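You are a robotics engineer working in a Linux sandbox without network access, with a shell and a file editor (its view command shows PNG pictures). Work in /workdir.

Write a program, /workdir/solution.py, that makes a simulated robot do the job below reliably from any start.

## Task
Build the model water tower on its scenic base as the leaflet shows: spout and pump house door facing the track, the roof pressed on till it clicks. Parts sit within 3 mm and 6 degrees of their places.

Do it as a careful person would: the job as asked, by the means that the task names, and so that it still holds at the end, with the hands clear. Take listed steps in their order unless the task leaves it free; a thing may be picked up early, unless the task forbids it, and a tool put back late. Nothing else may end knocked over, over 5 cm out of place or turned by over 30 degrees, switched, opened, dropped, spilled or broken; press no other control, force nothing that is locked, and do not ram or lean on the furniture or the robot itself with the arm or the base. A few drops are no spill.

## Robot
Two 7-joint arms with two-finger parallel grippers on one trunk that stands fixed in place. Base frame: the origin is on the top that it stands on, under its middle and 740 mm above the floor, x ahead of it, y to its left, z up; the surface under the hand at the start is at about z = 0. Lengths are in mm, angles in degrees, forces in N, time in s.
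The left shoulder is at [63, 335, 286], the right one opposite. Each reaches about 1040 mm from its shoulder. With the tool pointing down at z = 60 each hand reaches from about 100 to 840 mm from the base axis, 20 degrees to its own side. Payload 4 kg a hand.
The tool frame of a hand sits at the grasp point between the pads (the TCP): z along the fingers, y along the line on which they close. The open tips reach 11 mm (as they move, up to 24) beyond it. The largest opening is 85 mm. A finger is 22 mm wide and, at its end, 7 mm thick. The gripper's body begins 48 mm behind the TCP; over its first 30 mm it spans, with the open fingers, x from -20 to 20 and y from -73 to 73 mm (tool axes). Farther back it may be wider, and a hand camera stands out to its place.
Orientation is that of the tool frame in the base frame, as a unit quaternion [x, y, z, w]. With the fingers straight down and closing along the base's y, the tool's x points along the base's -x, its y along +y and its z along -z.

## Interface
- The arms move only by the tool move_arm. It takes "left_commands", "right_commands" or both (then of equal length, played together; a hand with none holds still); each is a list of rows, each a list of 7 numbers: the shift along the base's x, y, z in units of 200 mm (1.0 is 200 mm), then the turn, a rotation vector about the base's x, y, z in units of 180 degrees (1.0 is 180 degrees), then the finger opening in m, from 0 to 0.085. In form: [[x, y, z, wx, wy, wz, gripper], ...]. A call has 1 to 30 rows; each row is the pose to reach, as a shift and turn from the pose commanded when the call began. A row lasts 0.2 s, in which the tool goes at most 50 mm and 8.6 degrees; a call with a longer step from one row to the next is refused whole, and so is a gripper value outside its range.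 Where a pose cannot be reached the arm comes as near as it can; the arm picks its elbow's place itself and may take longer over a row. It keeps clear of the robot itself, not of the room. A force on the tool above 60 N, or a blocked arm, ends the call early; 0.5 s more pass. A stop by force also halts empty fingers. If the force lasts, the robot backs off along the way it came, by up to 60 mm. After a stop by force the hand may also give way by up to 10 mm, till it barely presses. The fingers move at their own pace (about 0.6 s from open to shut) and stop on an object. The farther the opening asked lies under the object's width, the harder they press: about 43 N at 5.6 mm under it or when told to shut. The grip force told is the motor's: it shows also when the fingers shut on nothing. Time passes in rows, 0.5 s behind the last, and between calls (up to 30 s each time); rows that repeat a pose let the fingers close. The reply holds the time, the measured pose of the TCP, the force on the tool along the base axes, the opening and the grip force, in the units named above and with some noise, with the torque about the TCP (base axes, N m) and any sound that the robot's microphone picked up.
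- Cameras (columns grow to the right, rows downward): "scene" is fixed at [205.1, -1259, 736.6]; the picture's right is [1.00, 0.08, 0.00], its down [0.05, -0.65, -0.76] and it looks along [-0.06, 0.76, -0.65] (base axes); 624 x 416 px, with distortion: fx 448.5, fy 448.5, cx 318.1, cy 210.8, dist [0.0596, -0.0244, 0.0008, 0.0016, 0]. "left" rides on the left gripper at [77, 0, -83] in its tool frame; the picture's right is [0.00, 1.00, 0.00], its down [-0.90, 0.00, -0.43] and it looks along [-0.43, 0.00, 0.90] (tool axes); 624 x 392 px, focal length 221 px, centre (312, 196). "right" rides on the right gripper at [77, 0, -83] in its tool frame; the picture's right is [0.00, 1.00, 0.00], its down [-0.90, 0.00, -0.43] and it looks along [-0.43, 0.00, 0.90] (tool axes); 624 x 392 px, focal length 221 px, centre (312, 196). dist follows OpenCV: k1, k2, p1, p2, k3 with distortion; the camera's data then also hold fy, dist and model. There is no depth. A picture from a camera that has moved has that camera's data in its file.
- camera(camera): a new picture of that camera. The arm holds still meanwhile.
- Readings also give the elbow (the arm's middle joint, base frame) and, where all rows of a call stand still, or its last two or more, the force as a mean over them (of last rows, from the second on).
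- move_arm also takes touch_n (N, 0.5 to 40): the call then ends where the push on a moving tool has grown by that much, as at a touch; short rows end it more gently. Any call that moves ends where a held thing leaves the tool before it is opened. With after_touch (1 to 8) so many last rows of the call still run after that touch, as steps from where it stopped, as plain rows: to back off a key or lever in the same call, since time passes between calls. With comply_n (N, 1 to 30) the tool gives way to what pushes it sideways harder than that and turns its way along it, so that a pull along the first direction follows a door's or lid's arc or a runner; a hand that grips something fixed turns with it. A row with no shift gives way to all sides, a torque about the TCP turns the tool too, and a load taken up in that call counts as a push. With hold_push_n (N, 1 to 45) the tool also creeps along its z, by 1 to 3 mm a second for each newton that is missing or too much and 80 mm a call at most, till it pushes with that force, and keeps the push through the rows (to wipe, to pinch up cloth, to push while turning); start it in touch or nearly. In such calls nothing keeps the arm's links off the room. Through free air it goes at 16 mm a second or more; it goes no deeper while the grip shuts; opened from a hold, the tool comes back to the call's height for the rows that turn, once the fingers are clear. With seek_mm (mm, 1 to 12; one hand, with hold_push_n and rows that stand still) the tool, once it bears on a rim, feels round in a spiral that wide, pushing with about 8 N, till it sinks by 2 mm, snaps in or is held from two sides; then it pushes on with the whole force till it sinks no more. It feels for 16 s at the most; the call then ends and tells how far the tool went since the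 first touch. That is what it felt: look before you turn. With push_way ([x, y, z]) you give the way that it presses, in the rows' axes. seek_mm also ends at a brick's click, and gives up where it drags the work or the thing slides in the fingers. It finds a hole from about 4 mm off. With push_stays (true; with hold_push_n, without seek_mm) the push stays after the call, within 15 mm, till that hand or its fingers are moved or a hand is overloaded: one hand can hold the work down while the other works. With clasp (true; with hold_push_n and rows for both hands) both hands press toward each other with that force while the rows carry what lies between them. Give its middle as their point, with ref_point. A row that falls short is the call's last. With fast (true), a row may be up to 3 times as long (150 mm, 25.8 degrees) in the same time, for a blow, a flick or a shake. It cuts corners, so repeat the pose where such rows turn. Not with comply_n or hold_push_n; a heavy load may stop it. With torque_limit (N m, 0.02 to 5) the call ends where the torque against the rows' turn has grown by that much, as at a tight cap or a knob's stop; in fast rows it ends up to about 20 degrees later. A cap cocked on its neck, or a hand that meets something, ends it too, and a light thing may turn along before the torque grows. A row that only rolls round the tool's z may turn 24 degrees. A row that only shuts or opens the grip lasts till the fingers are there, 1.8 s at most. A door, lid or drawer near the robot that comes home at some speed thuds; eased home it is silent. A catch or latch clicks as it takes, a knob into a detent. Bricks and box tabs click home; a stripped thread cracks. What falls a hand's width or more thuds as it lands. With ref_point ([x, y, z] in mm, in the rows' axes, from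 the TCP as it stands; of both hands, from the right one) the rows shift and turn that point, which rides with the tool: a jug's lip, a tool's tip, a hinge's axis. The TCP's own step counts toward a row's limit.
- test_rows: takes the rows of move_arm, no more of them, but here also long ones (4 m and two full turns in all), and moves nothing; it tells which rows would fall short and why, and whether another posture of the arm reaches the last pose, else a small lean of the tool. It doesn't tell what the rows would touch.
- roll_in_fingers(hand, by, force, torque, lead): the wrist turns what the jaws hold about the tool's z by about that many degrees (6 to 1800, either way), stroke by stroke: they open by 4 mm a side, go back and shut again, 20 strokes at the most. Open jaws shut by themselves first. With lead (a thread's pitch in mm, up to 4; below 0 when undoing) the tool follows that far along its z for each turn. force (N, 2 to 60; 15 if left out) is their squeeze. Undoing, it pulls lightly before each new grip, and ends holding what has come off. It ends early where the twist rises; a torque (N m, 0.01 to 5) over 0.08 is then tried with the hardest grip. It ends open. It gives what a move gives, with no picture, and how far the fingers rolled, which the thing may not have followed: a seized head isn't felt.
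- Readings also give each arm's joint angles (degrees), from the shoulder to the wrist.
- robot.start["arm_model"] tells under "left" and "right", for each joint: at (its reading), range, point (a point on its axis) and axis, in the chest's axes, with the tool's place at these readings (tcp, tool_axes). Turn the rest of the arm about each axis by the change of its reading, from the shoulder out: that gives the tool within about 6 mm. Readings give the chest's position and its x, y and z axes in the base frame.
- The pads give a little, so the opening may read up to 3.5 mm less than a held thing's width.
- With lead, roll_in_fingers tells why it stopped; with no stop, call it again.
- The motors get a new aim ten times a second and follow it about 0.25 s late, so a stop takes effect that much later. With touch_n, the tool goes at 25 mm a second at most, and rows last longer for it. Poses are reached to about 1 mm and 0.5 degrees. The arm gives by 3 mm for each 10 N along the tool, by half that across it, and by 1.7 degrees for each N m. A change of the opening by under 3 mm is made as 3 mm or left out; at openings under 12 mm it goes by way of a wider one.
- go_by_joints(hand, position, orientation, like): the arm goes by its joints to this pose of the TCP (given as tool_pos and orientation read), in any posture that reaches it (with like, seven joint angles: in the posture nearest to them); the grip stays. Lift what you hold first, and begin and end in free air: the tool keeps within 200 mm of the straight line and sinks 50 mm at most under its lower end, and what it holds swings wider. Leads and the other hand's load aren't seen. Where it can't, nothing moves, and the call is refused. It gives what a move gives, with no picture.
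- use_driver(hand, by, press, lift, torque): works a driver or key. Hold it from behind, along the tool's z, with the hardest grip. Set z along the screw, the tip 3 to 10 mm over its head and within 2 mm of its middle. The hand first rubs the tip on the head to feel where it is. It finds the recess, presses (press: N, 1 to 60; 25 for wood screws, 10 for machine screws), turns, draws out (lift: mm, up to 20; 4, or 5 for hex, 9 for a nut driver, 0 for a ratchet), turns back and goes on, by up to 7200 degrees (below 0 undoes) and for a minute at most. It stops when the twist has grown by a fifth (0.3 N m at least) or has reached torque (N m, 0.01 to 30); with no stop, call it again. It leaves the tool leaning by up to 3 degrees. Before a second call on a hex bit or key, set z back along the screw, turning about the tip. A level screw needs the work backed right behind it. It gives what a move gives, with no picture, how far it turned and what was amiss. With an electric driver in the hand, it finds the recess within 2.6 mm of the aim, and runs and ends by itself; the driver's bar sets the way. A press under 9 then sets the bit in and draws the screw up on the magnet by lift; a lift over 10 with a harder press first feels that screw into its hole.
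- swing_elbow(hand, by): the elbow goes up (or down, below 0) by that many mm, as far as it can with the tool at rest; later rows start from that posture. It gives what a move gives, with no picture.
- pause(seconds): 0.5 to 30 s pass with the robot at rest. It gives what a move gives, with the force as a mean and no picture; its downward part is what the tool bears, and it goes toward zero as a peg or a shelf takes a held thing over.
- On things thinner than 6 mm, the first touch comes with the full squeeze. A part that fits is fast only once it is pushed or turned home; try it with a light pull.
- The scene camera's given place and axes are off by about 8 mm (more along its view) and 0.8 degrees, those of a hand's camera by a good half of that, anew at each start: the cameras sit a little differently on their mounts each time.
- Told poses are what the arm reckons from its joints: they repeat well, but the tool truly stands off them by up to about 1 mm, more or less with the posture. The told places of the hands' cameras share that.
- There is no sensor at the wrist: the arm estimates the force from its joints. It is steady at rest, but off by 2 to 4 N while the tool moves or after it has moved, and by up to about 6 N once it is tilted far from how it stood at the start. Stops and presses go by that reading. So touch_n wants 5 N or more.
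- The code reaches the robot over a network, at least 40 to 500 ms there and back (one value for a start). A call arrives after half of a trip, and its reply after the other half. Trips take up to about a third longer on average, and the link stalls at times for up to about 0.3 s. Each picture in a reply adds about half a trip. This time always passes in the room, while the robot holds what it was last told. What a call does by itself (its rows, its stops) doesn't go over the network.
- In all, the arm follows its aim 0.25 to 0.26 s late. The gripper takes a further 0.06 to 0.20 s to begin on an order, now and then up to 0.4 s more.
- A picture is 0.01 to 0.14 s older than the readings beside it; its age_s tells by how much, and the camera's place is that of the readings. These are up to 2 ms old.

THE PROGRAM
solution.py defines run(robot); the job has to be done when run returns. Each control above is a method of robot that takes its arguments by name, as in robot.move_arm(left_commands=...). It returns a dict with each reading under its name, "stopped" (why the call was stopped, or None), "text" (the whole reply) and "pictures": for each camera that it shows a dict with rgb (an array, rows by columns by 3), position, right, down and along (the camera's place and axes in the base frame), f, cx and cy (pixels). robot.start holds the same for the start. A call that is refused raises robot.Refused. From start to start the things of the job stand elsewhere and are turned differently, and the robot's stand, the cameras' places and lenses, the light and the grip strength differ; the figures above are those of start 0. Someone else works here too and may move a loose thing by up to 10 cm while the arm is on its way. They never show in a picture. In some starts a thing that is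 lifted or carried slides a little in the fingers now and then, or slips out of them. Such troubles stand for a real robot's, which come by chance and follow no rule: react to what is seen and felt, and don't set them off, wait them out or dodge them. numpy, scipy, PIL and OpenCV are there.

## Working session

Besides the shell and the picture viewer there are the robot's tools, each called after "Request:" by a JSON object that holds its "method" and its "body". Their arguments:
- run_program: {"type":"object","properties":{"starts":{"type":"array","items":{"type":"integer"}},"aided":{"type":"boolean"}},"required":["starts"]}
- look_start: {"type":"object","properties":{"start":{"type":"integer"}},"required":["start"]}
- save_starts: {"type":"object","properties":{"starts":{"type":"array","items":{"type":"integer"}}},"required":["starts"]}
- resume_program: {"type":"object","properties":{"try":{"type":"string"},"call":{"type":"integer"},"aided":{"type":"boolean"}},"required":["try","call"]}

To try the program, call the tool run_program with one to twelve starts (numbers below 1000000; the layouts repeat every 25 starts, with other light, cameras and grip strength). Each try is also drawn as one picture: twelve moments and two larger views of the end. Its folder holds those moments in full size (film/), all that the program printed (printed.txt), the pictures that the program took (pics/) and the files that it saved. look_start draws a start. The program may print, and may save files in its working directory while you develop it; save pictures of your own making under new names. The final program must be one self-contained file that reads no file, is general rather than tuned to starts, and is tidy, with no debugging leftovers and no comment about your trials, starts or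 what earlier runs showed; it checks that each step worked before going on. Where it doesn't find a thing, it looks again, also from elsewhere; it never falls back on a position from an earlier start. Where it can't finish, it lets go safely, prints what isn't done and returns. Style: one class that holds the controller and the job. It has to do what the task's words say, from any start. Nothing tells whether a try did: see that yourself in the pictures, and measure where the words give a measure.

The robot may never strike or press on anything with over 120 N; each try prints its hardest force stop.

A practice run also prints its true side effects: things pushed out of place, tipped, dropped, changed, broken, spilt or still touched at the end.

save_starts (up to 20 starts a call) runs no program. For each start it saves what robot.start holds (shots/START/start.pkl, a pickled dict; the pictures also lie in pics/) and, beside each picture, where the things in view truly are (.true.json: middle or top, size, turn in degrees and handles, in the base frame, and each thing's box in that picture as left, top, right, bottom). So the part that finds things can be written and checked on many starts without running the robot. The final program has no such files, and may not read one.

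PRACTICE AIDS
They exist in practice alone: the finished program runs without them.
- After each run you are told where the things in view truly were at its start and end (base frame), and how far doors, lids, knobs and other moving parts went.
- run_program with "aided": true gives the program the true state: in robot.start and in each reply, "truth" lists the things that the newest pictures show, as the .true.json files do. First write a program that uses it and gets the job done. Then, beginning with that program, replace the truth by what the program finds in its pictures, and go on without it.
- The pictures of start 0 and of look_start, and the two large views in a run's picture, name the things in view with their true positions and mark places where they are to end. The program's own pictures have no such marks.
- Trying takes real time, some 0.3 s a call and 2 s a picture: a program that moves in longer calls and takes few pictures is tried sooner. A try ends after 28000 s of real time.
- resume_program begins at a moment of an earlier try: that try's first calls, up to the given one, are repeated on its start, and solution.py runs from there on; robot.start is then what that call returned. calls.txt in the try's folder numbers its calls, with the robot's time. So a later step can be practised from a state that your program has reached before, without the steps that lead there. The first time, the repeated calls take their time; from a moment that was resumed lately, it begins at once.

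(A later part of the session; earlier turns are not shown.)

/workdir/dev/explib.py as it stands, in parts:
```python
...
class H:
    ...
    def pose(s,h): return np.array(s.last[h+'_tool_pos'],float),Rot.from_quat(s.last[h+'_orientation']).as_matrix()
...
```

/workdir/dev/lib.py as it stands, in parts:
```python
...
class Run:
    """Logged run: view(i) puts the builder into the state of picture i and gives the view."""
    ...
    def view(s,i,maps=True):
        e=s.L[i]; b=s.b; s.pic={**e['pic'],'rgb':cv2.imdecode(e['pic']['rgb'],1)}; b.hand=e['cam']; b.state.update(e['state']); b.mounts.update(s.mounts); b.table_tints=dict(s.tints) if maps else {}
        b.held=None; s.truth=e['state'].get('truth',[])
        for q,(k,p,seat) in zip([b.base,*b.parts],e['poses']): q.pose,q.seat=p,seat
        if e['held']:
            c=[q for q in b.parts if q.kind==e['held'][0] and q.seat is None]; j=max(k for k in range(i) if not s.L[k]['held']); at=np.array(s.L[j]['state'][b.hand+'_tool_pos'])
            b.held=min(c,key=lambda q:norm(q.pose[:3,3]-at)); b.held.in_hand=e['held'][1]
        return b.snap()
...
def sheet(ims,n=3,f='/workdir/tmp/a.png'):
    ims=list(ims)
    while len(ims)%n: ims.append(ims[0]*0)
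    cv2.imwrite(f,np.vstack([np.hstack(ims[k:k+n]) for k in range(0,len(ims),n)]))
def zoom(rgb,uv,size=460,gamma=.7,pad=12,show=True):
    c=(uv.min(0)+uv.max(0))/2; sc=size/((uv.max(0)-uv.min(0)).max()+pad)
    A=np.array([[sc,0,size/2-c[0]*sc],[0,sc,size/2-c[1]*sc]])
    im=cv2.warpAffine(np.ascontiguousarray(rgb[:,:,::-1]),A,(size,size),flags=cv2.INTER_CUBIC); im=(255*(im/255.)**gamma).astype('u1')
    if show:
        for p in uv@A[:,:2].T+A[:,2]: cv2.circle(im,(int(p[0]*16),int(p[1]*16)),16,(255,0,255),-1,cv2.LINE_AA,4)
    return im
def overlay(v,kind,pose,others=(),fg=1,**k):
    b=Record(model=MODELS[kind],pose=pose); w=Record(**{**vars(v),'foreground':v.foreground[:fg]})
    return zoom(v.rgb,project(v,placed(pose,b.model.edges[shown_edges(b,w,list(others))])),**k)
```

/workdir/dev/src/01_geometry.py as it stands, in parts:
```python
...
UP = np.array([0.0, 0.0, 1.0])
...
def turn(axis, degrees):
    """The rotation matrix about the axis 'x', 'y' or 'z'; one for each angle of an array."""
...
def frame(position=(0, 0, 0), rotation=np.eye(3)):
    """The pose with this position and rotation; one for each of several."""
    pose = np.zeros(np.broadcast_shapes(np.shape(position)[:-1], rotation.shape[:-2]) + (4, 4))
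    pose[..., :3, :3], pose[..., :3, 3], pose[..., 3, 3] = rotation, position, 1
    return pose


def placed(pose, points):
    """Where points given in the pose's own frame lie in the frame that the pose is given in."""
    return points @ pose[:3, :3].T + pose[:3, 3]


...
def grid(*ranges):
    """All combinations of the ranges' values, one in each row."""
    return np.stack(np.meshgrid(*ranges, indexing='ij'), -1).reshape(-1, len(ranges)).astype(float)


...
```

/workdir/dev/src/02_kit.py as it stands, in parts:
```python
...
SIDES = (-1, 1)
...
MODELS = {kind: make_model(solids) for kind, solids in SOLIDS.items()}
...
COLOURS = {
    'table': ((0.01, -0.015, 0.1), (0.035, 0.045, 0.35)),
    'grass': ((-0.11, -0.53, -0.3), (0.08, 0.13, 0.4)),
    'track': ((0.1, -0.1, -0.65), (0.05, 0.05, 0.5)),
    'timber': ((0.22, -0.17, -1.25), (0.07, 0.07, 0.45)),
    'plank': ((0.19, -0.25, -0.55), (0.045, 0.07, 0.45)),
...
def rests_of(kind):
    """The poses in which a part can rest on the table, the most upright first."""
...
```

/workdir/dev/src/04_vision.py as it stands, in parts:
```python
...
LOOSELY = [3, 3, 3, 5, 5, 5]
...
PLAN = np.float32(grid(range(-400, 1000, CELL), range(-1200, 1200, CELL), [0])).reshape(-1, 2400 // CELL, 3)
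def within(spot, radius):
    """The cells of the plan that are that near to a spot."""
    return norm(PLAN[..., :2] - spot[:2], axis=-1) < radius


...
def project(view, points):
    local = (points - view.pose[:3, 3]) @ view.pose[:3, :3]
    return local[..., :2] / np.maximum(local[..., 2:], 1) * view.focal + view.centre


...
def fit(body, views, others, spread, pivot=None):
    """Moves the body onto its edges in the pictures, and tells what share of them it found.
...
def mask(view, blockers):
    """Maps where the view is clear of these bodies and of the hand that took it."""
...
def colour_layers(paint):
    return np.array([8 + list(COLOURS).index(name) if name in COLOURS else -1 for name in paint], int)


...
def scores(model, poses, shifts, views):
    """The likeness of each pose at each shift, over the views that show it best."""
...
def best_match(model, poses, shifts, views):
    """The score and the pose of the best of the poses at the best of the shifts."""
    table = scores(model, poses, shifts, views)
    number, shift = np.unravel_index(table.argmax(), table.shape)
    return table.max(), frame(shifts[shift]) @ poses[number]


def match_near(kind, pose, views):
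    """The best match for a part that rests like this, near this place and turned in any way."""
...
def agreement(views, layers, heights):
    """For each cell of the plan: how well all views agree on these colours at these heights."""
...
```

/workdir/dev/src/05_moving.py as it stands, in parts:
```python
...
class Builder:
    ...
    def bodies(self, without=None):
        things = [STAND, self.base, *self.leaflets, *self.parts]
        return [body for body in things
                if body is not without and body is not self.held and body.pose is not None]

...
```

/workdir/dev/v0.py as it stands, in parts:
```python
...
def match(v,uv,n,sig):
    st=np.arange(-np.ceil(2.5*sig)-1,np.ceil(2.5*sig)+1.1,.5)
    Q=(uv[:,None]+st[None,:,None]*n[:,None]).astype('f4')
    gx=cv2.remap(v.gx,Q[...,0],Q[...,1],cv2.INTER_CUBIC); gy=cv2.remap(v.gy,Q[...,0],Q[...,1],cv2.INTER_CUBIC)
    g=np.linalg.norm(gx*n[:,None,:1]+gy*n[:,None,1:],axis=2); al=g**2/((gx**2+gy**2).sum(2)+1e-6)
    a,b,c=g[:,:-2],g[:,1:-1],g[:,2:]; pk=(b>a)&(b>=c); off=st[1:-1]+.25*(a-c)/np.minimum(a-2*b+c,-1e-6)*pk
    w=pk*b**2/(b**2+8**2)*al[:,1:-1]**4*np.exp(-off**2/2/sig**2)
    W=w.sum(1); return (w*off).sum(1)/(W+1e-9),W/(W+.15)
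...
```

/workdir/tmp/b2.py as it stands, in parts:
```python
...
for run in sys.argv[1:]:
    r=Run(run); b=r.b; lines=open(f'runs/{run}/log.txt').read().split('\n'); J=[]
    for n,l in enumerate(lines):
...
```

```bash
cd /workdir && cat dev/src/07_planning.py dev/src/08_handling.py; cat dev/debug.py dev/lib.py tmp/ed.py tmp/rep.py tmp/v.py
```

```text
    # ---- choosing a hand, a grasp and a way

    def crowding(self, hand, pose, gap, rise, points):
        """How tight the way straight down to a tool pose is; infinite if it is blocked."""
        room = np.inf
        for stage in (raised(pose, height) for height in (0, 25, 60, rise)):
            room = min(room, self.room(hand, joints_for(hand, stage), points, gap, stage))
            if not room > 1.5:
                return np.inf
        return 30 / room - 1

    def best_transfer(self, part, start, end):
        """The best hand and grasp to carry a part from one pose to another, or None."""
        grasps, widths, handicaps = grasps_of(part.kind)
        points, rises = self.obstacles(3, part), (self.rise(start), self.rise(end))
        stations = np.array([start, end])[:, None] @ spins_of(part.kind)
        tools = stations[:, None] @ grasps[:, None]
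        spans = np.broadcast_to(widths[:, None], tools.shape[1:3])
        costs = np.array([[reach_costs(hand, tools[k], spans, rises[k]) for k in (0, 1)]
                          for hand in HANDS])
        extra = handicaps + [[0 if hand == self.hand else 6] for hand in HANDS]
        checked = set()
        while len(checked) < 1500:
            totals = extra + costs.min(3).sum(1)
            if not np.isfinite(totals.min()):
                break
            h, g = np.unravel_index(totals.argmin(), totals.shape)
            ends = [(h, k, g, costs[h, k, g].argmin()) for k in (0, 1)]
            if checked.issuperset(ends):
                return Record(part=part, cost=totals[h, g], hand=HANDS[h], grasp=grasps[g],
                              width=widths[g], start=stations[0, ends[0][3]],
                              end=stations[1, ends[1][3]])
            for index in set(ends) - checked:
                gap = round(widths[g]) + SPARE[index[1]]
                costs[index] += self.crowding(HANDS[h], tools[index[1:]], gap, rises[index[1]], points)
                checked.add(index)
        return None

    def stopovers(self, part, rest):
        """Poses in which the part may rest like this on bare table, at the roomiest places first."""
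        free = (self.bare & within(self.base.pose[:3, 3], 350)).astype(np.uint8)
        cells = np.round((self.obstacles(CELL, part) - PLAN[0, 0])[:, :2] / CELL).astype(int)
        free[tuple(np.clip(cells, 0, np.subtract(free.shape, 1)).T)] = 0
        room = CELL * cv2.distanceTransform(free, cv2.DIST_L2, 5)
        for _ in range(10):
            row, column = np.unravel_index(room.argmax(), room.shape)
            if room[row, column] < norm(placed(rest, part.model.corners)[:, :2], axis=1).max() + 12:
                return
            cv2.circle(room, (column, row), 60 // CELL, 0, -1)
            yield from frame(PLAN[row, column],
                             self.base.pose[:3, :3] @ turn('z', [0, 90, 180, 270])) @ rest

    def detours(self, part, goal):
        """First legs of ways to the goal on which the part is set down and grasped anew."""
        rests = rests_of(part.kind)
        if part.pose[2, 2] < 0.9:
            for rest in (rest for rest in rests if rest[2, 2] > part.pose[2, 2] + 0.2):
                yield from filter(None, (self.best_transfer(part, part.pose, pose)
                                         for pose in self.stopovers(part, rest)))
            return
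        for pose in self.stopovers(part, rests[0]):
            second = self.best_transfer(part, pose, goal)
            first = second and self.best_transfer(part, part.pose, pose)
            if first:
                first.cost += second.cost
                yield first

    def plan(self, kind, goal):
        """The next transfer that brings a loose part of this kind to its goal, or nearer to it."""
        loose = [part for part in self.parts if part.kind == kind and part.seat is None]
        plans = list(filter(None, (self.best_transfer(part, part.pose, goal) for part in loose)))
        if not any(plan.cost < 30 for plan in plans):
            plans += [plan for part in loose for plan in islice(self.detours(part, goal), 6)]
        if not plans:
            raise RuntimeError(f'there is no way to grasp the {kind} and bring it to its place')
        return min(plans, key=lambda plan: plan.cost)

    # ---- handling a part

    def grip(self, width, force):
        """Shuts the fingers step by step, as the pump house breaks in a firm grip, till they press
        with that force; tells whether they hold something of that width."""
        for squeeze in (4, 7, 10):
            self.set_opening(max(width - squeeze, 0))
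            if self.reading('finger_force') > force:
                break
        return self.is_gripping() and abs(self.reading('finger_gap') - width) < 3.5

    def pick(self, plan):
        """Comes down on a part, measuring it on the way, and lifts it."""
        part, views = plan.part, []
        self.switch_to(plan.hand)
        self.set_opening(plan.width + SPARE[0])
        part.pose, rise = plan.start, self.rise(plan.start)
        self.hover(raised(part.pose @ plan.grasp, rise))
        for height in (rise, 35, 0):
            self.advance(raised(part.pose @ plan.grasp, height))
            views.append(self.snap())
            self.refit(part, views, ROUGHLY)
        self.advance(part.pose @ plan.grasp)
        if not self.grip(plan.width, 22 if part.kind == 'roof' else 10):
            self.set_opening(plan.width + SPARE[0])
            self.lose(part, 'did not come between the pads as it should')
        # The pads square the part up, but leave it as it stood in their own plane.
        pads = frame((fingertip(plan.width) - 8) * UP)
        off = twist_between(pads, inv(self.tool()) @ part.pose @ plan.grasp @ pads)
        part.in_hand = twisted(pads, off * (1, 0, 1, 0, 1, 0)) @ inv(plan.grasp @ pads)
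        self.held = part
        self.move(raised(self.tool(), 20), stride=10)
        self.move(raised(self.tool(), rise - 20))

    def release(self, pose):
        """Lets go of the held part, which rests at this pose, and lifts the hand off it."""
        self.held.pose, self.held = pose, None
        self.set_opening(self.reading('finger_gap') + SPARE[1])
        self.move(raised(self.tool(), 30), stride=6)
        self.withdraw()

    def set_down(self, pose):
        """Sets the held part down on the table."""
        part = self.held
        self.hover(raised(pose, self.rise(pose)) @ inv(part.in_hand))
        self.refit_load(self.snap())
        self.advance(raised(pose, 12) @ inv(part.in_hand))
        self.move(raised(pose, -4) @ inv(part.in_hand), stride=2, touch_n=7)
        self.release(pose)

    def insert(self, seat, support):
        """Brings the held part over its seat and lowers it in; gives the pose that it then has."""
        part, views, goal = self.held, [], self.base.pose @ seat
        rise = self.rise(goal)
        self.hover(raised(goal, rise) @ inv(part.in_hand))
        for height in (rise, RIM + 20):
            self.advance(raised(goal, height) @ inv(part.in_hand))
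            views.append(self.snap())
            self.refit_load(views[-1])
            goal = self.measure_seat(seat, support, views[-2:])
        for along, across in NUDGES:
            self.advance(raised(goal, RIM + 4) @ inv(part.in_hand))
            views.append(self.snap())
            self.refit_load(views[-1])
            goal = self.measure_seat(seat, support, [views[1], views[-1]])
            sideways = self.tool()[:3, 1]
            aim = frame(along * np.cross(sideways, UP) + across * sideways) @ goal @ inv(part.in_hand)
            self.settle(raised(aim, RIM + 3), part.in_hand[:3, 3])
            self.move(raised(self.tool(), aim[2, 3] - self.tool()[2, 3]), stride=1.5,
                      touch_n=8 if part.kind == 'spout' else 14)
            if self.is_home(part, aim):
                return goal
            self.move(raised(self.tool(), aim[2, 3] + RIM + 4 - self.tool()[2, 3]), stride=5)
        raise InterruptedError(f'the {part.kind} does not go into its seat')

    def is_home(self, part, aim):
        return self.tool()[2, 3] - aim[2, 3] < 3.5

    def press_roof(self):
        """Presses the held roof down, harder and harder, till it clicks."""
        for _ in range(12):
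            if self.clicked or self.reading('wrist_force')[2] > 40:
                break
            self.move(raised(self.tool(), -2))
        if not self.clicked:
            raise InterruptedError('the roof does not click')
        self.move(raised(self.tool(), 0.3 * max(self.reading('wrist_force')[2] - 3, 0)))

    def is_seated(self, part, views):
        """Tells whether the views show a part at its seat."""
        trial = Record(model=part.model, pose=self.base.pose @ part.seat)
        share = fit(trial, views, self.bodies(part), LOOSELY)
        middle = frame(part.model.middle)
        off = twist_between(self.base.pose @ part.seat @ middle, trial.pose @ middle)
        return self.verdict(part, share, off)

    def verdict(self, part, share, off):
        return share > 0.35 and norm(off[:3]) < 2.5 and norm(off[3:]) < 4.5

    def put(self, seat, support):
        """Puts the held part into its seat, lets go, and sees that it stays."""
        part, self.clicked = self.held, False
        goal = self.insert(seat, support)
        if part.kind == 'roof':
            self.press_roof()
        part.seat = seat
        self.release(goal)
        views = [self.snap()]
        views += self.look_at(placed(goal, part.model.middle), 240, (45, 30), views)
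        self.refit(self.base, views, NEARLY)
        self.follow_base()
        if not self.is_seated(part, views):
            part.seat = None
            self.lose(part, 'did not stay in its seat')

    def put_away(self):
        """Sets the held part down wherever there is room for it."""
        part, gap = self.held, round(float(self.reading('finger_gap'))) + SPARE[1]
        points = self.obstacles(3)
        for pose in self.stopovers(part, rests_of(part.kind)[0]):
            tool, rise = pose @ inv(part.in_hand), self.rise(pose)
            if (np.isfinite(reach_costs(self.hand, tool[None], np.array([gap]), rise)[0])
                    and np.isfinite(self.crowding(self.hand, tool, gap, rise, points))):
                return self.set_down(pose)
        return self.set_down(part.pose)

    # ---- the job

    def do_step(self, kind, place, support):
        """Gets a part of this kind into its place, over several attempts if need be."""
        for _ in range(10):
            try:
                self.withdraw()
                self.find_lost()
                if self.held:
                    self.put_away()
                goal = self.base.pose @ frame(place)
                plan = self.plan(kind, goal)
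                seat = inv(self.base.pose) @ plan.end
                self.pick(plan)
                if norm(seat[:3, 3] - place) < 1:
                    return self.put(seat, support)
                self.set_down(plan.end)
            except (InterruptedError, self.robot.Refused) as setback:
                print(f'Setback: {setback}.')
        raise RuntimeError(f'the {kind} could not be put in place')

    def build(self):
        try:
            self.survey()
            for step in STEPS:
                self.do_step(*step)
            print('The water tower is built.')
        except RuntimeError as trouble:
            undone = ', '.join(part.kind for part in self.parts if part.seat is None)
            print(f'Stopped, as {trouble}. Not in place: {undone}.')
        self.withdraw()
        self.park()


def run(robot):
    Builder(robot).build()


import pickle, time, traceback
np.set_printoptions(precision=1,suppress=True,linewidth=200)
KIND={'scenic base':'base','timber bent':'bent','pipe housing':'pipe housing','tower ladder':'ladder','pump house':'pump house','tank platform':'platform','water tank':'tank','water spout':'spout','tank roof':'roof'}
def true_pose(t):
    k=KIND.get(t['name']); R=turn('z',t['yaw']); c=np.array([*t['centre'][:2],t['foot_top_z'][0]])
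    if 'leaflet' in t['name']: return frame(c+R@[0,-96.5,0],R)
    return frame(c+R@[0,{'spout':7,'platform':11}.get(k,0),0],R)
class Rec:
    def __init__(s,robot): s.r=robot; s.start=robot.start; s.Refused=robot.Refused; s.log=[]; s.n=0; s.state=dict(robot.start); s.now=robot.start.get('truth',[]); s.out=open('log.txt','w'); s.last={}
    def say(s,*a): print(s.n,f'p{len(s.log)-1}',' '.join(' '.join(str(x).split()).replace('[ ','[').replace(' ]',']') for x in a),file=s.out,flush=True)
    def __getattr__(s,n):
        def f(**k):
            s.n+=1
            try: r=getattr(s.r,n)(**k)
            except s.Refused as e: s.say('REFUSED',n,np.round(k.get('like',0)),e); raise
            s.state.update(r); s.now=r.get('truth',s.now); b=s.b
            if n=='camera':
                p=dict(r['pictures'][k['camera']]); p['rgb']=cv2.imencode('.png',p['rgb'])[1]
                s.log.append(dict(cam=k['camera'],pic=p,n=s.n,state={a:v for a,v in s.state.items() if a not in('pictures','text')},held=b.held and (b.held.kind,b.held.in_hand),mount=b.mounts.get(k['camera']),tint=b.table_tints.get(k['camera']),poses=[(q.kind,q.pose,q.seat) for q in [b.base,*b.parts]]))
            elif r['stopped'] or r.get('heard'):
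                why=r['stopped'] or ''
                s.say('#',n,'touch' if 'changed by as' in why else why[:110],r.get('heard') or '','F',b.reading('wrist_force'))
            return r
        return f
def run(robot):
    R=Rec(robot); b=R.b=Builder(R); t0=time.process_time()
    def err(kind,pose):
        T=[t for t in R.now if KIND.get(t['name'])==kind]
        if not T or pose is None: return '-'
        t=min(T,key=lambda t:norm(true_pose(t)[:3,3]-pose[:3,3])); e=twist_between(true_pose(t),pose); per=360/SYMMETRY[kind]; e[5]=(e[5]+per/2)%per-per/2
        return f"{e}"+(f" TILT {t['tilt']}" if t['tilt'] else '')
    def wrap(name,after,before=None):
        old=getattr(b,name)
        def f(*a,**k):
            if before: before(*a,**k)
            r=old(*a,**k); after(r,*a,**k); return r
        setattr(b,name,f)
    wrap('judge',lambda r,body,trial,*x:R.say('judge',body.kind,np.round(x,2).tolist(),r,trial.pose[:3,3],round(trial.pose[2,2],1),err(body.kind,trial.pose)))
    wrap('calibrate',lambda r,*a:R.say('calib',b.hand,twist_between(CAMERA_MOUNT,b.mounts[b.hand]),err('base',b.base.pose)))
    wrap('survey',lambda r:R.say('survey',[(l.pose[:2,3].round().tolist(),round(np.degrees(np.arctan2(l.pose[1,0],l.pose[0,0])))) for l in b.leaflets],'cpu',round(time.process_time()-t0),'t',R.state['time']))
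    wrap('plan',lambda p,*a:R.say('PLAN',p.part.kind,p.hand,p.width,'cost',round(p.cost),p.grasp[:3,3],'slants',[round(np.degrees(np.arccos(np.clip(-(q@p.grasp)[2,2],-1,1)))) for q in (p.start,p.end)],'to',p.end[:3,3]))
    wrap('refit',lambda r,body,views,sp:R.say('refit',body.kind,round(share_found(body,views[-1],b.bodies(body)),2),err(body.kind,body.pose)))
    wrap('refit_load',lambda r,v:R.say('load',b.held.kind,np.round(r,2),err(b.held.kind,b.tool()@b.held.in_hand),'grip',b.reading('finger_gap'),b.reading('finger_force')))
    wrap('is_home',lambda r,part,aim:R.say('home',part.kind,r,twist_between(aim,b.tool()),'F',b.reading('wrist_force')))
    wrap('verdict',lambda r,part,share,off:R.say('seated',part.kind,r,round(share,2),off,'true',err(part.kind,b.base.pose@part.seat)))
    wrap('lose',lambda *a:0,lambda body,why:R.say('LOSE',body.kind,why,err(body.kind,body.pose)))
    wrap('withdraw',lambda *a:0)
    try: job(b,R,int(abs(robot.start["left_tool_pos"][0]*10))) if "job" in globals() else b.build()
    except Exception: print(traceback.format_exc()[-1200:])
    finally:
        R.say('end cpu',round(time.process_time()-t0),'t',R.state['time'])
        pickle.dump(dict(log=R.log,start=robot.start,leaflets=[l.pose for l in b.leaflets],bare=b.bare),open('log.pkl','wb'))
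import glob, pickle, time, sys
exec(''.join(open(f).read() for f in sorted(glob.glob('/workdir/dev/src/0*.py'))))
np.set_printoptions(precision=1,suppress=True,linewidth=170)
KIND={'scenic base':'base','timber bent':'bent','pipe housing':'pipe housing','tower ladder':'ladder','pump house':'pump house','tank platform':'platform','water tank':'tank','water spout':'spout','tank roof':'roof'}
def true_pose(t):
    k=KIND.get(t['name']); R=turn('z',t['yaw']); c=np.array([*t['centre'][:2],t['foot_top_z'][0]])
    if 'leaflet' in t['name']: return frame(c+R@[0,-96.5,0],R)
    return frame(c+R@[0,{'spout':7,'platform':11}.get(k,0),0],R)
class Run:
    """Logged run: view(i) puts the builder into the state of picture i and gives the view."""
    Refused=RuntimeError
    def __init__(s,run):
        s.D=pickle.load(open(f'/workdir/runs/{run}/log.pkl','rb')); s.start=s.D['start']; s.L=s.D['log']; s.b=Builder(s)
        s.b.leaflets=[Record(model=LEAFLET,pose=p) for p in s.D['leaflets']]; s.b.bare=s.D['bare']
        s.mounts={e['cam']:e['mount'] for e in s.L}; s.tints={e['cam']:e['tint'] for e in s.L if e['tint'] is not None}
    def camera(s,camera): return {'pictures':{camera:s.pic}}
    def view(s,i,maps=True):
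        e=s.L[i]; b=s.b; s.pic={**e['pic'],'rgb':cv2.imdecode(e['pic']['rgb'],1)}; b.hand=e['cam']; b.state.update(e['state']); b.mounts.update(s.mounts); b.table_tints=dict(s.tints) if maps else {}
        b.held=None; s.truth=e['state'].get('truth',[])
        for q,(k,p,seat) in zip([b.base,*b.parts],e['poses']): q.pose,q.seat=p,seat
        if e['held']:
            c=[q for q in b.parts if q.kind==e['held'][0] and q.seat is None]; j=max(k for k in range(i) if not s.L[k]['held']); at=np.array(s.L[j]['state'][b.hand+'_tool_pos'])
            b.held=min(c,key=lambda q:norm(q.pose[:3,3]-at)); b.held.in_hand=e['held'][1]
        return b.snap()
    def err(s,kind,pose):
        T=[t for t in s.truth if KIND.get(t['name'])==kind]
        if not T: return np.full(6,np.nan),0
        t=min(T,key=lambda t:norm(true_pose(t)[:3,3]-pose[:3,3])); e=twist_between(true_pose(t),pose); per=360/SYMMETRY[kind]; e[5]=(e[5]+per/2)%per-per/2
        m=MODELS[kind]; c=placed(pose,m.middle); e[:2]=c[:2]-t['centre'][:2]; e[2]=c[2]-t['centre'][2]
        return e,t['tilt']
def sheet(ims,n=3,f='/workdir/tmp/a.png'):
    ims=list(ims)
    while len(ims)%n: ims.append(ims[0]*0)
    cv2.imwrite(f,np.vstack([np.hstack(ims[k:k+n]) for k in range(0,len(ims),n)]))
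def zoom(rgb,uv,size=460,gamma=.7,pad=12,show=True):
    c=(uv.min(0)+uv.max(0))/2; sc=size/((uv.max(0)-uv.min(0)).max()+pad)
    A=np.array([[sc,0,size/2-c[0]*sc],[0,sc,size/2-c[1]*sc]])
    im=cv2.warpAffine(np.ascontiguousarray(rgb[:,:,::-1]),A,(size,size),flags=cv2.INTER_CUBIC); im=(255*(im/255.)**gamma).astype('u1')
    if show:
        for p in uv@A[:,:2].T+A[:,2]: cv2.circle(im,(int(p[0]*16),int(p[1]*16)),16,(255,0,255),-1,cv2.LINE_AA,4)
    return im
def overlay(v,kind,pose,others=(),fg=1,**k):
    b=Record(model=MODELS[kind],pose=pose); w=Record(**{**vars(v),'foreground':v.foreground[:fg]})
    return zoom(v.rgb,project(v,placed(pose,b.model.edges[shown_edges(b,w,list(others))])),**k)
def rep(f,a,b):
    import glob
    f=glob.glob(f'/workdir/dev/src/{f}*')[0]
    s=open(f).read(); assert s.count(a)==1,(f,a,s.count(a)); open(f,'w').write(s.replace(a,b))
def between(f,a,z,b):
    import glob
    f=glob.glob(f'/workdir/dev/src/{f}*')[0]
    s=open(f).read(); assert s.count(a)==1,(f,a,s.count(a)); i=s.index(a); j=s.index(z,i+1) if z else len(s); open(f,'w').write(s[:i]+b+s[j:])
# summary of runs: python3 tmp/rep.py PREFIX
import sys,glob,re,numpy as np
for d in sorted(glob.glob('/workdir/runs/'+sys.argv[1]+'_start*'),key=lambda r:int(r.split('start')[1])):
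    L=open(d+'/log.txt').read().split('\n'); print('==',d.split('/')[-1])
    for l in L:
        w=l.split()
        if len(w)<3: continue
        m=re.findall(r'\[([-\d. ]+)\]',l); e=np.array(m[-1].split(),float) if m else np.zeros(6); k=w[2]
        show=k in('LOSE','REFUSED','end') or (k=='#' and 'snap' not in l) or ' False ' in l
        if k=='load' and (np.abs(e[:3]).max()>1.8 or 'TILT' in l and int(l.split('TILT ')[1].split()[0])>2): show=True
        if k=='judge' and ' True ' in l and np.abs(e[:3]).max()>3: show=True
        if k=='PLAN' and int(l.split('cost ')[1].split()[0])>25: show=True
        if k=='survey' and len(sys.argv)>2: show=True
        if show: print('  ',l[:140])
# crops of logged pictures: run, list, x0,y0,x1,y1, scale, cols
import pickle,sys,cv2,numpy as np
D=pickle.load(open(f'runs/{sys.argv[1]}/log.pkl','rb')); L=D['log']
x0,y0,x1,y1,sc,n=eval(sys.argv[3]) if len(sys.argv)>3 else (0,0,624,392,.8,3); ims=[]
for i in eval(sys.argv[2]):
    im=cv2.resize(cv2.imdecode(L[i]['pic']['rgb'],1)[y0:y1,x0:x1,::-1],None,fx=sc,fy=sc,interpolation=cv2.INTER_CUBIC); im=(255*(im/255.)**.7).astype('u1'); cv2.putText(im,str(i),(4,20),0,.7,(0,255,255),2); ims.append(im)
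while len(ims)%n: ims.append(ims[0]*0)
cv2.imwrite('tmp/a.png',np.vstack([np.hstack(ims[k:k+n]) for k in range(0,len(ims),n)]))
```

```bash
cd /workdir && cat dev/x2.py; grep -h SAMPLE runs/019_start*/log.txt | cut -c1-170; grep -n "LOSE" runs/017_start*/log.txt | cut -c1-200
```

```text
def job(b,R,seed):
    rng=np.random.default_rng(seed); b.survey(); B=b.base.pose
    kinds=['bent','spout','pipe housing','ladder','bent','pump house','platform','roof','tank']; done=[]
    for n,kind in enumerate(kinds):
        p=[q for q in b.parts if q.kind==kind and not any(q is d for d in done)][0]; done.append(p)
        try:
            plan=b.best_transfer(p,p.pose,p.pose)
            if plan is None: continue
            b.pick(plan)
            for _ in range(30):
                xy=placed(B,np.array([rng.uniform(-110,110),rng.uniform(-80,80),135.])) if n%2==0 else p.pose[:3,3]+135*UP
                pose=frame(xy,turn('z',rng.uniform(0,360))@turn('xy'[rng.integers(2)],rng.uniform(0,12 if n%2==0 else 40)))
                if b.travel(pose@inv(p.in_hand)): break
            b.held=None; b.set_opening(85)
        except InterruptedError as e: R.say(kind,e); b.held=None; b.set_opening(85); xy=b.tool()[:3,3]
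        p.pose=None; spot=xy*(1,1,0); V=b.look_round(spot,330,3)
        T=[t for t in R.now if KIND.get(t['name'])==kind]
        if not T: continue
        t=min(T,key=lambda t:norm(t['centre']-spot)); W=b.look_round(np.array(t['centre']),240,3)
        R.say('SAMPLE',kind,len(V),len(W),t['centre'],t['yaw'],t['tilt'],spot.round().tolist())
104 p33 SAMPLE bent 3 3 [229.0, 300.0, 18.0] -119.0 107 [214.0, 350.0, 0.0]
132 p42 SAMPLE spout 3 3 [496.0, 315.0, 12.0] -122.0 97 [461.0, 337.0, 0.0]
160 p51 SAMPLE pipe housing 3 3 [238.0, 393.0, 27.0] -12.0 84 [234.0, 341.0, 0.0]
189 p60 SAMPLE ladder 3 3 [302.0, 193.0, 5.0] -174.0 93 [220.0, 244.0, 0.0]
218 p69 SAMPLE bent 3 3 [324.0, 555.0, 26.0] 145.0 90 [242.0, 482.0, 0.0]
246 p78 SAMPLE pump house 3 3 [228.0, 516.0, 21.0] -92.0 87 [94.0, 504.0, 0.0]
273 p87 SAMPLE platform 3 3 [290.0, 446.0, 19.0] -1.0 13 [265.0, 425.0, 0.0]
301 p96 SAMPLE roof 3 3 [216.0, 161.0, 16.0] 54.0 0 [214.0, 163.0, 0.0]
329 p105 SAMPLE tank 3 3 [282.0, 525.0, 27.0] -35.0 90 [261.0, 444.0, 0.0]
104 p35 SAMPLE bent 3 3 [267.0, 15.0, 26.0] 87.0 92 [231.0, 42.0, 0.0]
136 p44 SAMPLE spout 3 3 [128.0, -305.0, 10.0] 104.0 90 [227.0, -288.0, 0.0]
164 p53 SAMPLE pipe housing 3 3 [387.0, -14.0, 9.0] 128.0 90 [306.0, 15.0, 0.0]
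194 p62 SAMPLE ladder 3 3 [93.0, -179.0, 5.0] 102.0 93 [82.0, -103.0, 0.0]
222 p71 SAMPLE bent 3 3 [271.0, -125.0, 19.0] 84.0 91 [226.0, -88.0, 0.0]
248 p80 SAMPLE pump house 3 3 [405.0, -19.0, 18.0] 68.0 141 [378.0, -98.0, 0.0]
269 p88 SAMPLE platform 3 3 [281.0, -141.0, 8.0] -79.0 0 [288.0, -139.0, 0.0]
300 p97 SAMPLE roof 3 3 [343.0, -235.0, 16.0] 34.0 0 [331.0, -264.0, 0.0]
331 p106 SAMPLE tank 3 3 [92.0, 236.0, 28.0] 94.0 90 [180.0, 20.0, 0.0]
113 p33 SAMPLE bent 3 3 [86.0, -436.0, 5.0] 175.0 91 [176.0, -487.0, 0.0]
145 p42 SAMPLE spout 3 3 [344.0, -437.0, 12.0] 175.0 97 [375.0, -417.0, 0.0]
178 p51 SAMPLE pipe housing 3 3 [125.0, -364.0, 17.0] -63.0 73 [145.0, -427.0, 0.0]
206 p60 SAMPLE ladder 3 3 [316.0, -501.0, 5.0] -138.0 93 [274.0, -581.0, 0.0]
236 p69 SAMPLE bent 3 3 [154.0, -507.0, 34.0] 26.0 0 [154.0, -508.0, 0.0]
256 p75 SAMPLE pump house 3 0 [-11638.0, 2527.0, -60752.0] 91.0 118 [84.0, -604.0, 0.0]
285 p84 SAMPLE platform 3 3 [202.0, -474.0, 26.0] 14.0 161 [166.0, -505.0, 0.0]
312 p93 SAMPLE roof 3 3 [304.0, -631.0, 16.0] 102.0 0 [279.0, -641.0, 0.0]
341 p102 SAMPLE tank 3 3 [339.0, -562.0, 28.0] 48.0 90 [289.0, -474.0, 0.0]
runs/017_start0/log.txt:59:152 p41 LOSE bent slipped out of the fingers [-47.4 -25.6 134.9 -2.6 -2.3 7.8] TILT 74
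runs/017_start18/log.txt:232:549 p128 LOSE spout did not come between the pads as it should [23.2 -5.5 14. -0.1 -0.1 -0.5] TILT 73
runs/017_start20/log.txt:30:114 p35 LOSE bent slipped out of the fingers [1.4 -13.8 138.7 0.3 0.3 3.9] TILT 3
runs/017_start20/log.txt:37:138 p43 LOSE bent slipped out of the fingers [0.5 -0. 118.2 -0.4 0. -2.2]
runs/017_start6/log.txt:18:98 p34 LOSE bent did not come between the pads as it should [0.6 0.4 -0. 0. 0. 0.5]
runs/017_start6/log.txt:24:122 p42 LOSE bent did not come between the pads as it should [-0. 0.5 0. 0. 0. 0.6]
runs/017_start6/log.txt:43:175 p58 LOSE bent did not come between the pads as it should [-0.5 0.4 -0. 0. -0. 0.5]
runs/017_start6/log.txt:49:197 p66 LOSE bent did not come between the pads as it should [0.5 -0.1 -0. -0. -0. 0.5]
runs/017_start6/log.txt:80:263 p85 LOSE pipe housing slipped out of the fingers [0.2 -0.2 -0.4 0.1 -0.1 -0.4] TILT 1
```

```bash
cd /workdir && sed -n 146,154p runs/017_start0/calls.txt | cut -c1-260; grep -n "#" runs/017_start{0,20,18}/log.txt | grep -v touch | cut -c1-220; sed -n 110,115p runs/017_start20/calls.txt | cut -c1-260; cat tmp/p2.py
```

```text
146 271.5 s camera
147 273.9 s move_arm
148 274.0 s camera
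149 275.4 s move_arm
150 276.6 s move_arm
151 278.3 s move_arm
152 280.7 s go_by_joints
153 282.5 s go_by_joints
154 282.6 s camera
runs/017_start0/log.txt:58:152 p41 # go_by_joints stopped (right hand): the held thing left the tool; the commanded pose is now the measured one thud F [0.2 0.2 -1.7]
runs/017_start20/log.txt:29:114 p35 # go_by_joints stopped (left hand): the held thing left the tool; the commanded pose is now the measured one thud F [0.5 -0.8 0.5]
runs/017_start20/log.txt:36:138 p43 # go_by_joints stopped (left hand): the held thing left the tool; the commanded pose is now the measured one thud F [-0.6 -0.3 -0.1]
runs/017_start18/log.txt:183:450 p109 # move_arm  snap F [-2.9 2.5 12.1]
110 203.1 s move_arm
111 204.3 s move_arm
112 205.6 s move_arm
113 207.2 s move_arm
114 210.0 s go_by_joints
115 211.9 s go_by_joints
exec(open('dev/lib.py').read())
ALL=pickle.load(open('tmp/all.pkl','rb'))
def world(i):
    b=Builder(Record(start={})); T=ALL[i]
    b.base.pose=true_pose([t for t in T if t['name']=='scenic base'][0])
    b.leaflets=[Record(model=LEAFLET,pose=true_pose(t)) for t in sorted(T,key=lambda t:t['name'],reverse=True) if 'leaflet' in t['name']]
    b.parts=[Record(kind=KIND[t['name']],model=MODELS[KIND[t['name']]],pose=true_pose(t),seat=None) for t in T if t['name'] in KIND and t['name']!='scenic base']
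    b.hand=min(HANDS,key=lambda h:norm(SHOULDERS[h]-b.base.pose[:3,3])); return b
def slant(p): return np.degrees(np.arccos(-p[2,2]))
if __name__=='__main__':
  for i in eval(sys.argv[1]):
    b=world(i); txt=[]; t=time.time()
    for kind,place,rim in STEPS:
        c=[p for p in b.parts if p.kind==kind and p.seat is None]
        if not c: continue
        T=b.base.pose@frame(place); R=[(b.best_transfer(p,p.pose,T),p) for p in c]; r,p=min(R,key=lambda x:x[0].cost if x[0] else 1e9)
        if r: b.hand=r.hand; txt.append(f"{kind.split()[-1][:4]} {r.hand[0]}{r.cost:.0f}/{slant(r.start@r.grasp):.0f}")
        else: txt.append(f"{kind.split()[-1][:4]} NONE(pick{b.best_transfer(p,p.pose,p.pose) is not None:d} put{b.best_transfer(p,T,T) is not None:d})")
        p.pose=T; p.seat=frame(place)
    print(i,' '.join(txt),round(time.time()-t),flush=True)
```

```bash
cd /workdir && export OMP_NUM_THREADS=1 OPENBLAS_NUM_THREADS=1 && cat > tmp/d0.py <<'E'
exec(open('dev/lib.py').read())
import re
def samples():
    for run in ('019_start8','019_start13','019_start22'):
        r=Run(run)
        for l in open(f'runs/{run}/log.txt'):
            if 'SAMPLE' not in l: continue
            m=re.match(r'\d+ p(\d+) SAMPLE (.*) (\d) (\d) (\[.*?\]) (\S+) (\S+) (\[.*\])',l); p=int(m[1])
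            if m[4]=='0': continue
            yield Record(r=r,run=run,p=p,kind=m[2],centre=np.array(eval(m[5])),yaw=float(m[6]),tilt=float(m[7]),spot=np.array(eval(m[8])),V=range(p-5,p-2),W=range(p-2,p+1))
if __name__=='__main__':
    ims=[]
    for s in samples():
        v=s.r.view(s.W[0]); R=MODELS[s.kind].radius
        c=project(v,s.centre[None])[0]; h=R*1.3*221/norm(s.centre-v.pose[:3,3])
        im=zoom(v.rgb,np.array([c-h,c+h]),size=220,show=False); cv2.putText(im,f'{len(ims)} {s.tilt:.0f}',(4,16),0,.5,(0,255,255),1); ims.append(im)
    sheet(ims,7)
    for k in MODELS: print(k,[np.round(r[2,:4],2).tolist() for r in rests_of(k)])
E
python3 tmp/d0.py
```

```text
base [[0.0, 0.0, 1.0, -0.0], [-1.0, 0.0, 0.0, 92.0], [-0.0, -1.0, 0.0, 62.0], [1.0, 0.0, 0.0, 92.0], [0.0, 1.0, 0.0, 62.0], [-0.0, 0.0, -1.0, 21.0]]
bent [[0.0, 0.0, 1.0, -0.0], [-1.0, 0.0, -0.04, 6.45], [-0.0, -1.0, 0.0, 26.0], [-0.0, 0.0, -1.0, 68.0]]
pipe housing [[0.0, 0.0, 1.0, -0.0], [-0.0, -1.0, 0.0, 9.0], [-0.0, 0.0, -1.0, 62.0]]
platform [[0.0, 0.0, 1.0, 0.03], [-1.0, 0.0, 0.0, 29.0], [-0.0, -1.0, 0.0, 29.0], [1.0, 0.0, 0.0, 29.0], [0.0, 1.0, 0.0, 51.0], [-0.0, 0.0, -1.0, 15.0]]
tank [[0.0, 0.0, 1.0, 0.03], [-0.82, -0.57, 0.0, 27.27], [-0.01, -0.01, -1.0, 50.25]]
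roof [[0.0, 0.0, 1.0, -0.0], [-0.65, -0.17, -0.74, 24.79]]
spout [[0.0, 0.0, 1.0, -0.0], [0.0, 0.96, 0.29, 6.37], [0.49, 0.86, 0.16, 10.71], [-0.49, 0.86, 0.16, 10.71], [-1.0, 0.0, 0.0, 10.0], [1.0, 0.0, 0.0, 10.0], [0.92, 0.39, -0.05, 12.39], [0.85, 0.53, 0.01, 12.18], [-0.86, 0.5, -0.0, 12.16], [-0.92, 0.39, -0.05, 12.39], [-0.0, -0.99, -0.12, 8.19], [0.0, 0.02, -1.0, 50.02]]
ladder [[0.0, 0.0, 1.0, -0.0], [-1.0, 0.0, -0.05, 7.63], [-0.0, -1.0, -0.02, 10.3]]
pump house [[0.0, 0.0, 1.0, -0.0], [-1.0, 0.0, 0.06, 18.9], [-0.0, -1.0, 0.06, 15.9], [1.0, 0.0, 0.06, 18.9], [0.0, 1.0, 0.06, 15.9], [0.33, -0.52, -0.79, 43.07], [0.0, 0.63, -0.77, 37.71]]
```

View /workdir/tmp/a.png

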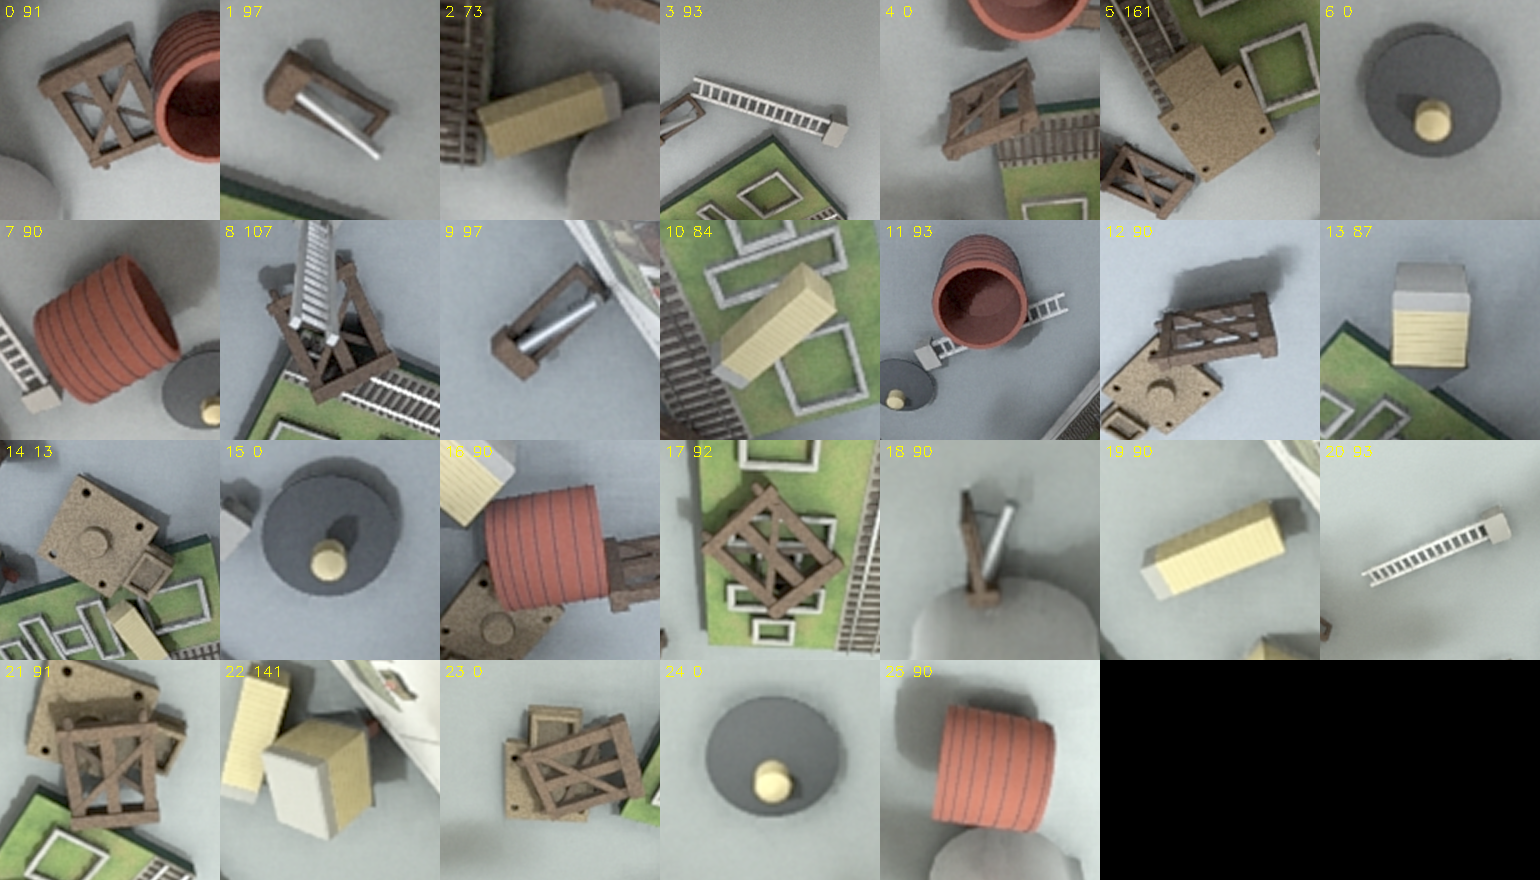

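```bash
cd /workdir && export OMP_NUM_THREADS=1 OPENBLAS_NUM_THREADS=1 && cat > tmp/d1.py <<'E'
exec(open('tmp/d0.py').read().split("if __name__")[0])
def blobs(model, views, allowed, count):
    names, counts = np.unique(model.paint[np.isin(model.paint, list(COLOURS))], return_counts=True)
    layer = colour_layers([names[counts.argmax()]])
    heights = np.arange(4, 160, 8)
    votes = np.array([cv2.GaussianBlur(agreement(views, layer, [h]), (0, 0), 2.5) * allowed for h in heights])
    spots = []
    for _ in range(count):
        level, row, column = np.unravel_index(votes.argmax(), votes.shape)
        spots.append((votes.max(),PLAN[row, column] + heights[level] * UP))
        votes[:, within(spots[-1][1], model.radius + 10)] = -1
    return spots
def prep(s,idx,base_masked=False):
    V=[s.r.view(i) for i in idx]; b=s.r.b
    for v in V: mask(v,[q for q in b.bodies() if base_masked or q is not b.base])
    return V
if __name__=='__main__':
  for n,s in enumerate(samples()):
    t=time.time(); V=prep(s,s.V); B=blobs(MODELS[s.kind],V,within(s.spot,200),4); W=prep(s,s.W); C=blobs(MODELS[s.kind],V+W,within(s.centre,60),1)
    print(n,s.kind,[(round(float(v),2),int(norm(p-s.centre))) for v,p in B],'close',C[0][1]-s.centre,round(time.time()-t,1),flush=True)
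E
python3 tmp/d1.py
```

```text
0 bent [(0.51, 100), (0.32, 22), (0.3, 99), (0.28, 217)] close [22.  8. -1.] 2.7
1 spout [(0.49, 172), (0.41, 174), (0.28, 178), (0.24, 172)] close [ 0. 17. -8.] 2.9
2 pipe housing [(0.69, 17), (0.47, 54), (0.22, 201), (0.2, 209)] close [-1.  4. -5.] 2.9
3 ladder [(0.6, 10), (0.38, 60), (0.38, 167), (0.31, 168)] close [-8. -7. -1.] 2.7
4 bent [(0.51, 123), (0.39, 22), (0.33, 96), (0.32, 74)] close [  6.  -5. -14.] 2.6
5 platform [(0.83, 6), (0.46, 58), (0.37, 145), (0.32, 136)] close [-2. -6.  2.] 2.9
6 roof [(0.63, 19), (0.29, 133), (0.28, 160), (0.28, 30)] close [ 12.  -9. -12.] 2.5
7 tank [(0.7, 7), (0.48, 144), (0.23, 145), (0.15, 264)] close [1. 6. 0.] 2.5
8 bent [(0.57, 16), (0.26, 229), (0.26, 240), (0.17, 84)] close [ 7. 16. 10.] 2.6
9 spout [(0.38, 234), (0.25, 20), (0.23, 241), (0.19, 156)] close [-16.   9.  -8.] 2.5
10 pipe housing [(0.44, 3), (0.16, 165), (0.13, 199), (0.12, 48)] close [-2. -1.  1.] 2.6
11 ladder [(0.59, 30), (0.51, 42), (0.34, 273), (0.31, 117)] close [-26.  -1.  -1.] 2.6
12 bent [(0.48, 286), (0.41, 14), (0.31, 231), (0.3, 243)] close [ -8. -11.  -6.] 2.5
13 pump house [(0.61, 124), (0.33, 15), (0.23, 146), (0.2, 281)] close [ 0.  4. 15.] 2.5
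14 platform [(0.71, 13), (0.33, 212), (0.32, 156), (0.28, 170)] close [ 2. -6.  9.] 2.5
15 roof [(0.64, 20), (0.5, 168), (0.49, 190), (0.48, 227)] close [  8. -17. -12.] 2.8
16 tank [(0.67, 12), (0.23, 45), (0.2, 47), (0.18, 171)] close [  6. -13.   1.] 2.7
17 bent [(0.4, 18), (0.27, 271), (0.21, 224), (0.2, 122)] close [-7. 17.  2.] 2.7
18 spout [(0.2, 271), (0.2, 311), (0.13, 12), (0.12, 253)] close [-12.   1.   2.] 2.8
19 pipe housing [(0.35, 14), (0.34, 311), (0.24, 299), (0.23, 247)] close [13. -2. -5.] 2.8
20 ladder [(0.59, 31), (0.46, 42), (0.33, 142), (0.32, 148)] close [-5. 31. -1.] 2.5
21 bent [(0.36, 23), (0.35, 157), (0.25, 276), (0.21, 173)] close [-3. 21.  1.] 2.5
22 pump house [(0.51, 8), (0.32, 147), (0.28, 43), (0.21, 177)] close [ 7. -5.  2.] 2.6
23 platform [(0.67, 24), (0.45, 162), (0.41, 143), (0.34, 38)] close [19. -7. -4.] 2.9
24 roof [(0.48, 19), (0.4, 30), (0.34, 139), (0.27, 225)] close [ 21.  -5. -12.] 3.1
25 tank [(0.56, 37), (0.26, 93), (0.18, 410), (0.16, 243)] close [ -8.  -4. -16.] 3.2
```

```bash
cd /workdir && export OMP_NUM_THREADS=1 OPENBLAS_NUM_THREADS=1 && cat > tmp/d2.py <<'E'
exec(open('tmp/d1.py').read().split("if __name__")[0])
def climb(model,pose,views):
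    for step in (4,4,3,3,2,2,1.5,1):
        middle=placed(pose,model.middle); a=np.degrees(1.3*step/model.radius)
        turns=np.array([np.eye(3)]+[turn(ax,a*sg) for ax in 'xyz' for sg in SIDES])
        score,pose=best_match(model,frame(middle,turns)@frame(-middle)@pose,grid(*[(-step,0,step)]*3),views)
    return score,pose
def search(kind,spot,views,others,tilts=True,K=10):
    model=MODELS[kind]; seeds=[]
    for rest in rests_of(kind):
        for lean in [np.eye(3)]+([turn(ax,20*sg) for ax in 'xy' for sg in SIDES] if tilts else []):
            R=lean@rest[:3,:3]; low=-((model.corners-model.middle)@R[2]).min()
            for z in {low,low+17} if spot[2]<low+35 else {spot[2]}:
                seeds.append(match_near(kind,frame((*spot[:2],z),R)@frame(-model.middle),views))
    seeds.sort(key=lambda s:-s[0]); out=[]
    for k,(sc,pose) in enumerate(seeds[:K]):
        score,pose=climb(model,pose,views); t=Record(model=model,pose=pose); share=fit(t,views,others,LOOSELY,placed(pose,model.middle))
        score=scores(model,[t.pose],np.zeros((1,3)),views)[0,0]
        out.append((score*share,score,share,k,t.pose))
    return sorted(out,key=lambda o:-o[0])
if __name__=='__main__':
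  ims=[]
  for n,s in enumerate(samples()):
    if n%2!=int(sys.argv[1]): continue
    t=time.time(); V=prep(s,s.V); W=prep(s,s.W); m=MODELS[s.kind]; C=blobs(m,V+W,within(s.centre,45),1)[0][1]
    O=search(s.kind,C,W,s.r.b.bodies())
    def f(o): return f"{o[1]:.2f} {o[2]:.2f} k{o[3]} d{norm(placed(o[4],m.middle)-s.centre):.0f} t{np.degrees(np.arccos(o[4][2,2]))-s.tilt:.0f}"
    other=[o for o in O if norm(placed(o[4],m.middle)-placed(O[0][4],m.middle))>3 or o[4][:3,2]@O[0][4][:3,2]<.98]
    print(n,s.kind,f(O[0]),'| n',len(O)-len(other),'|',f(other[0]) if other else '',round(time.time()-t),flush=True)
    ims.append(overlay(W[0],s.kind,O[0][4],size=220))
  pickle.dump(ims,open(f'tmp/ims{sys.argv[1]}.pkl','wb'))
E
(python3 tmp/d2.py 0 > tmp/o0.txt & python3 tmp/d2.py 1 > tmp/o1.txt; wait); sort -n tmp/o0.txt tmp/o1.txt
```

```text
Traceback (most recent call last):
  File "/workdir/tmp/d2.py", line 1, in <module>
    exec(open('tmp/d1.py').read().split("if __name__")[0])
    ~~~~^^^^^^^^^^^^^^^^^^^^^^^^^^^^^^^^^^^^^^^^^^^^^^^^^^
  File "<string>", line 1
    exec(open('tmp/d0.py').read().split("
                                        ^
SyntaxError: unterminated string literal (detected at line 1)
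Traceback (most recent call last):
  File "/workdir/tmp/d2.py", line 1, in <module>
    exec(open('tmp/d1.py').read().split("if __name__")[0])
    ~~~~^^^^^^^^^^^^^^^^^^^^^^^^^^^^^^^^^^^^^^^^^^^^^^^^^^
  File "<string>", line 1
    exec(open('tmp/d0.py').read().split("
                                        ^
SyntaxError: unterminated string literal (detected at line 1)
```

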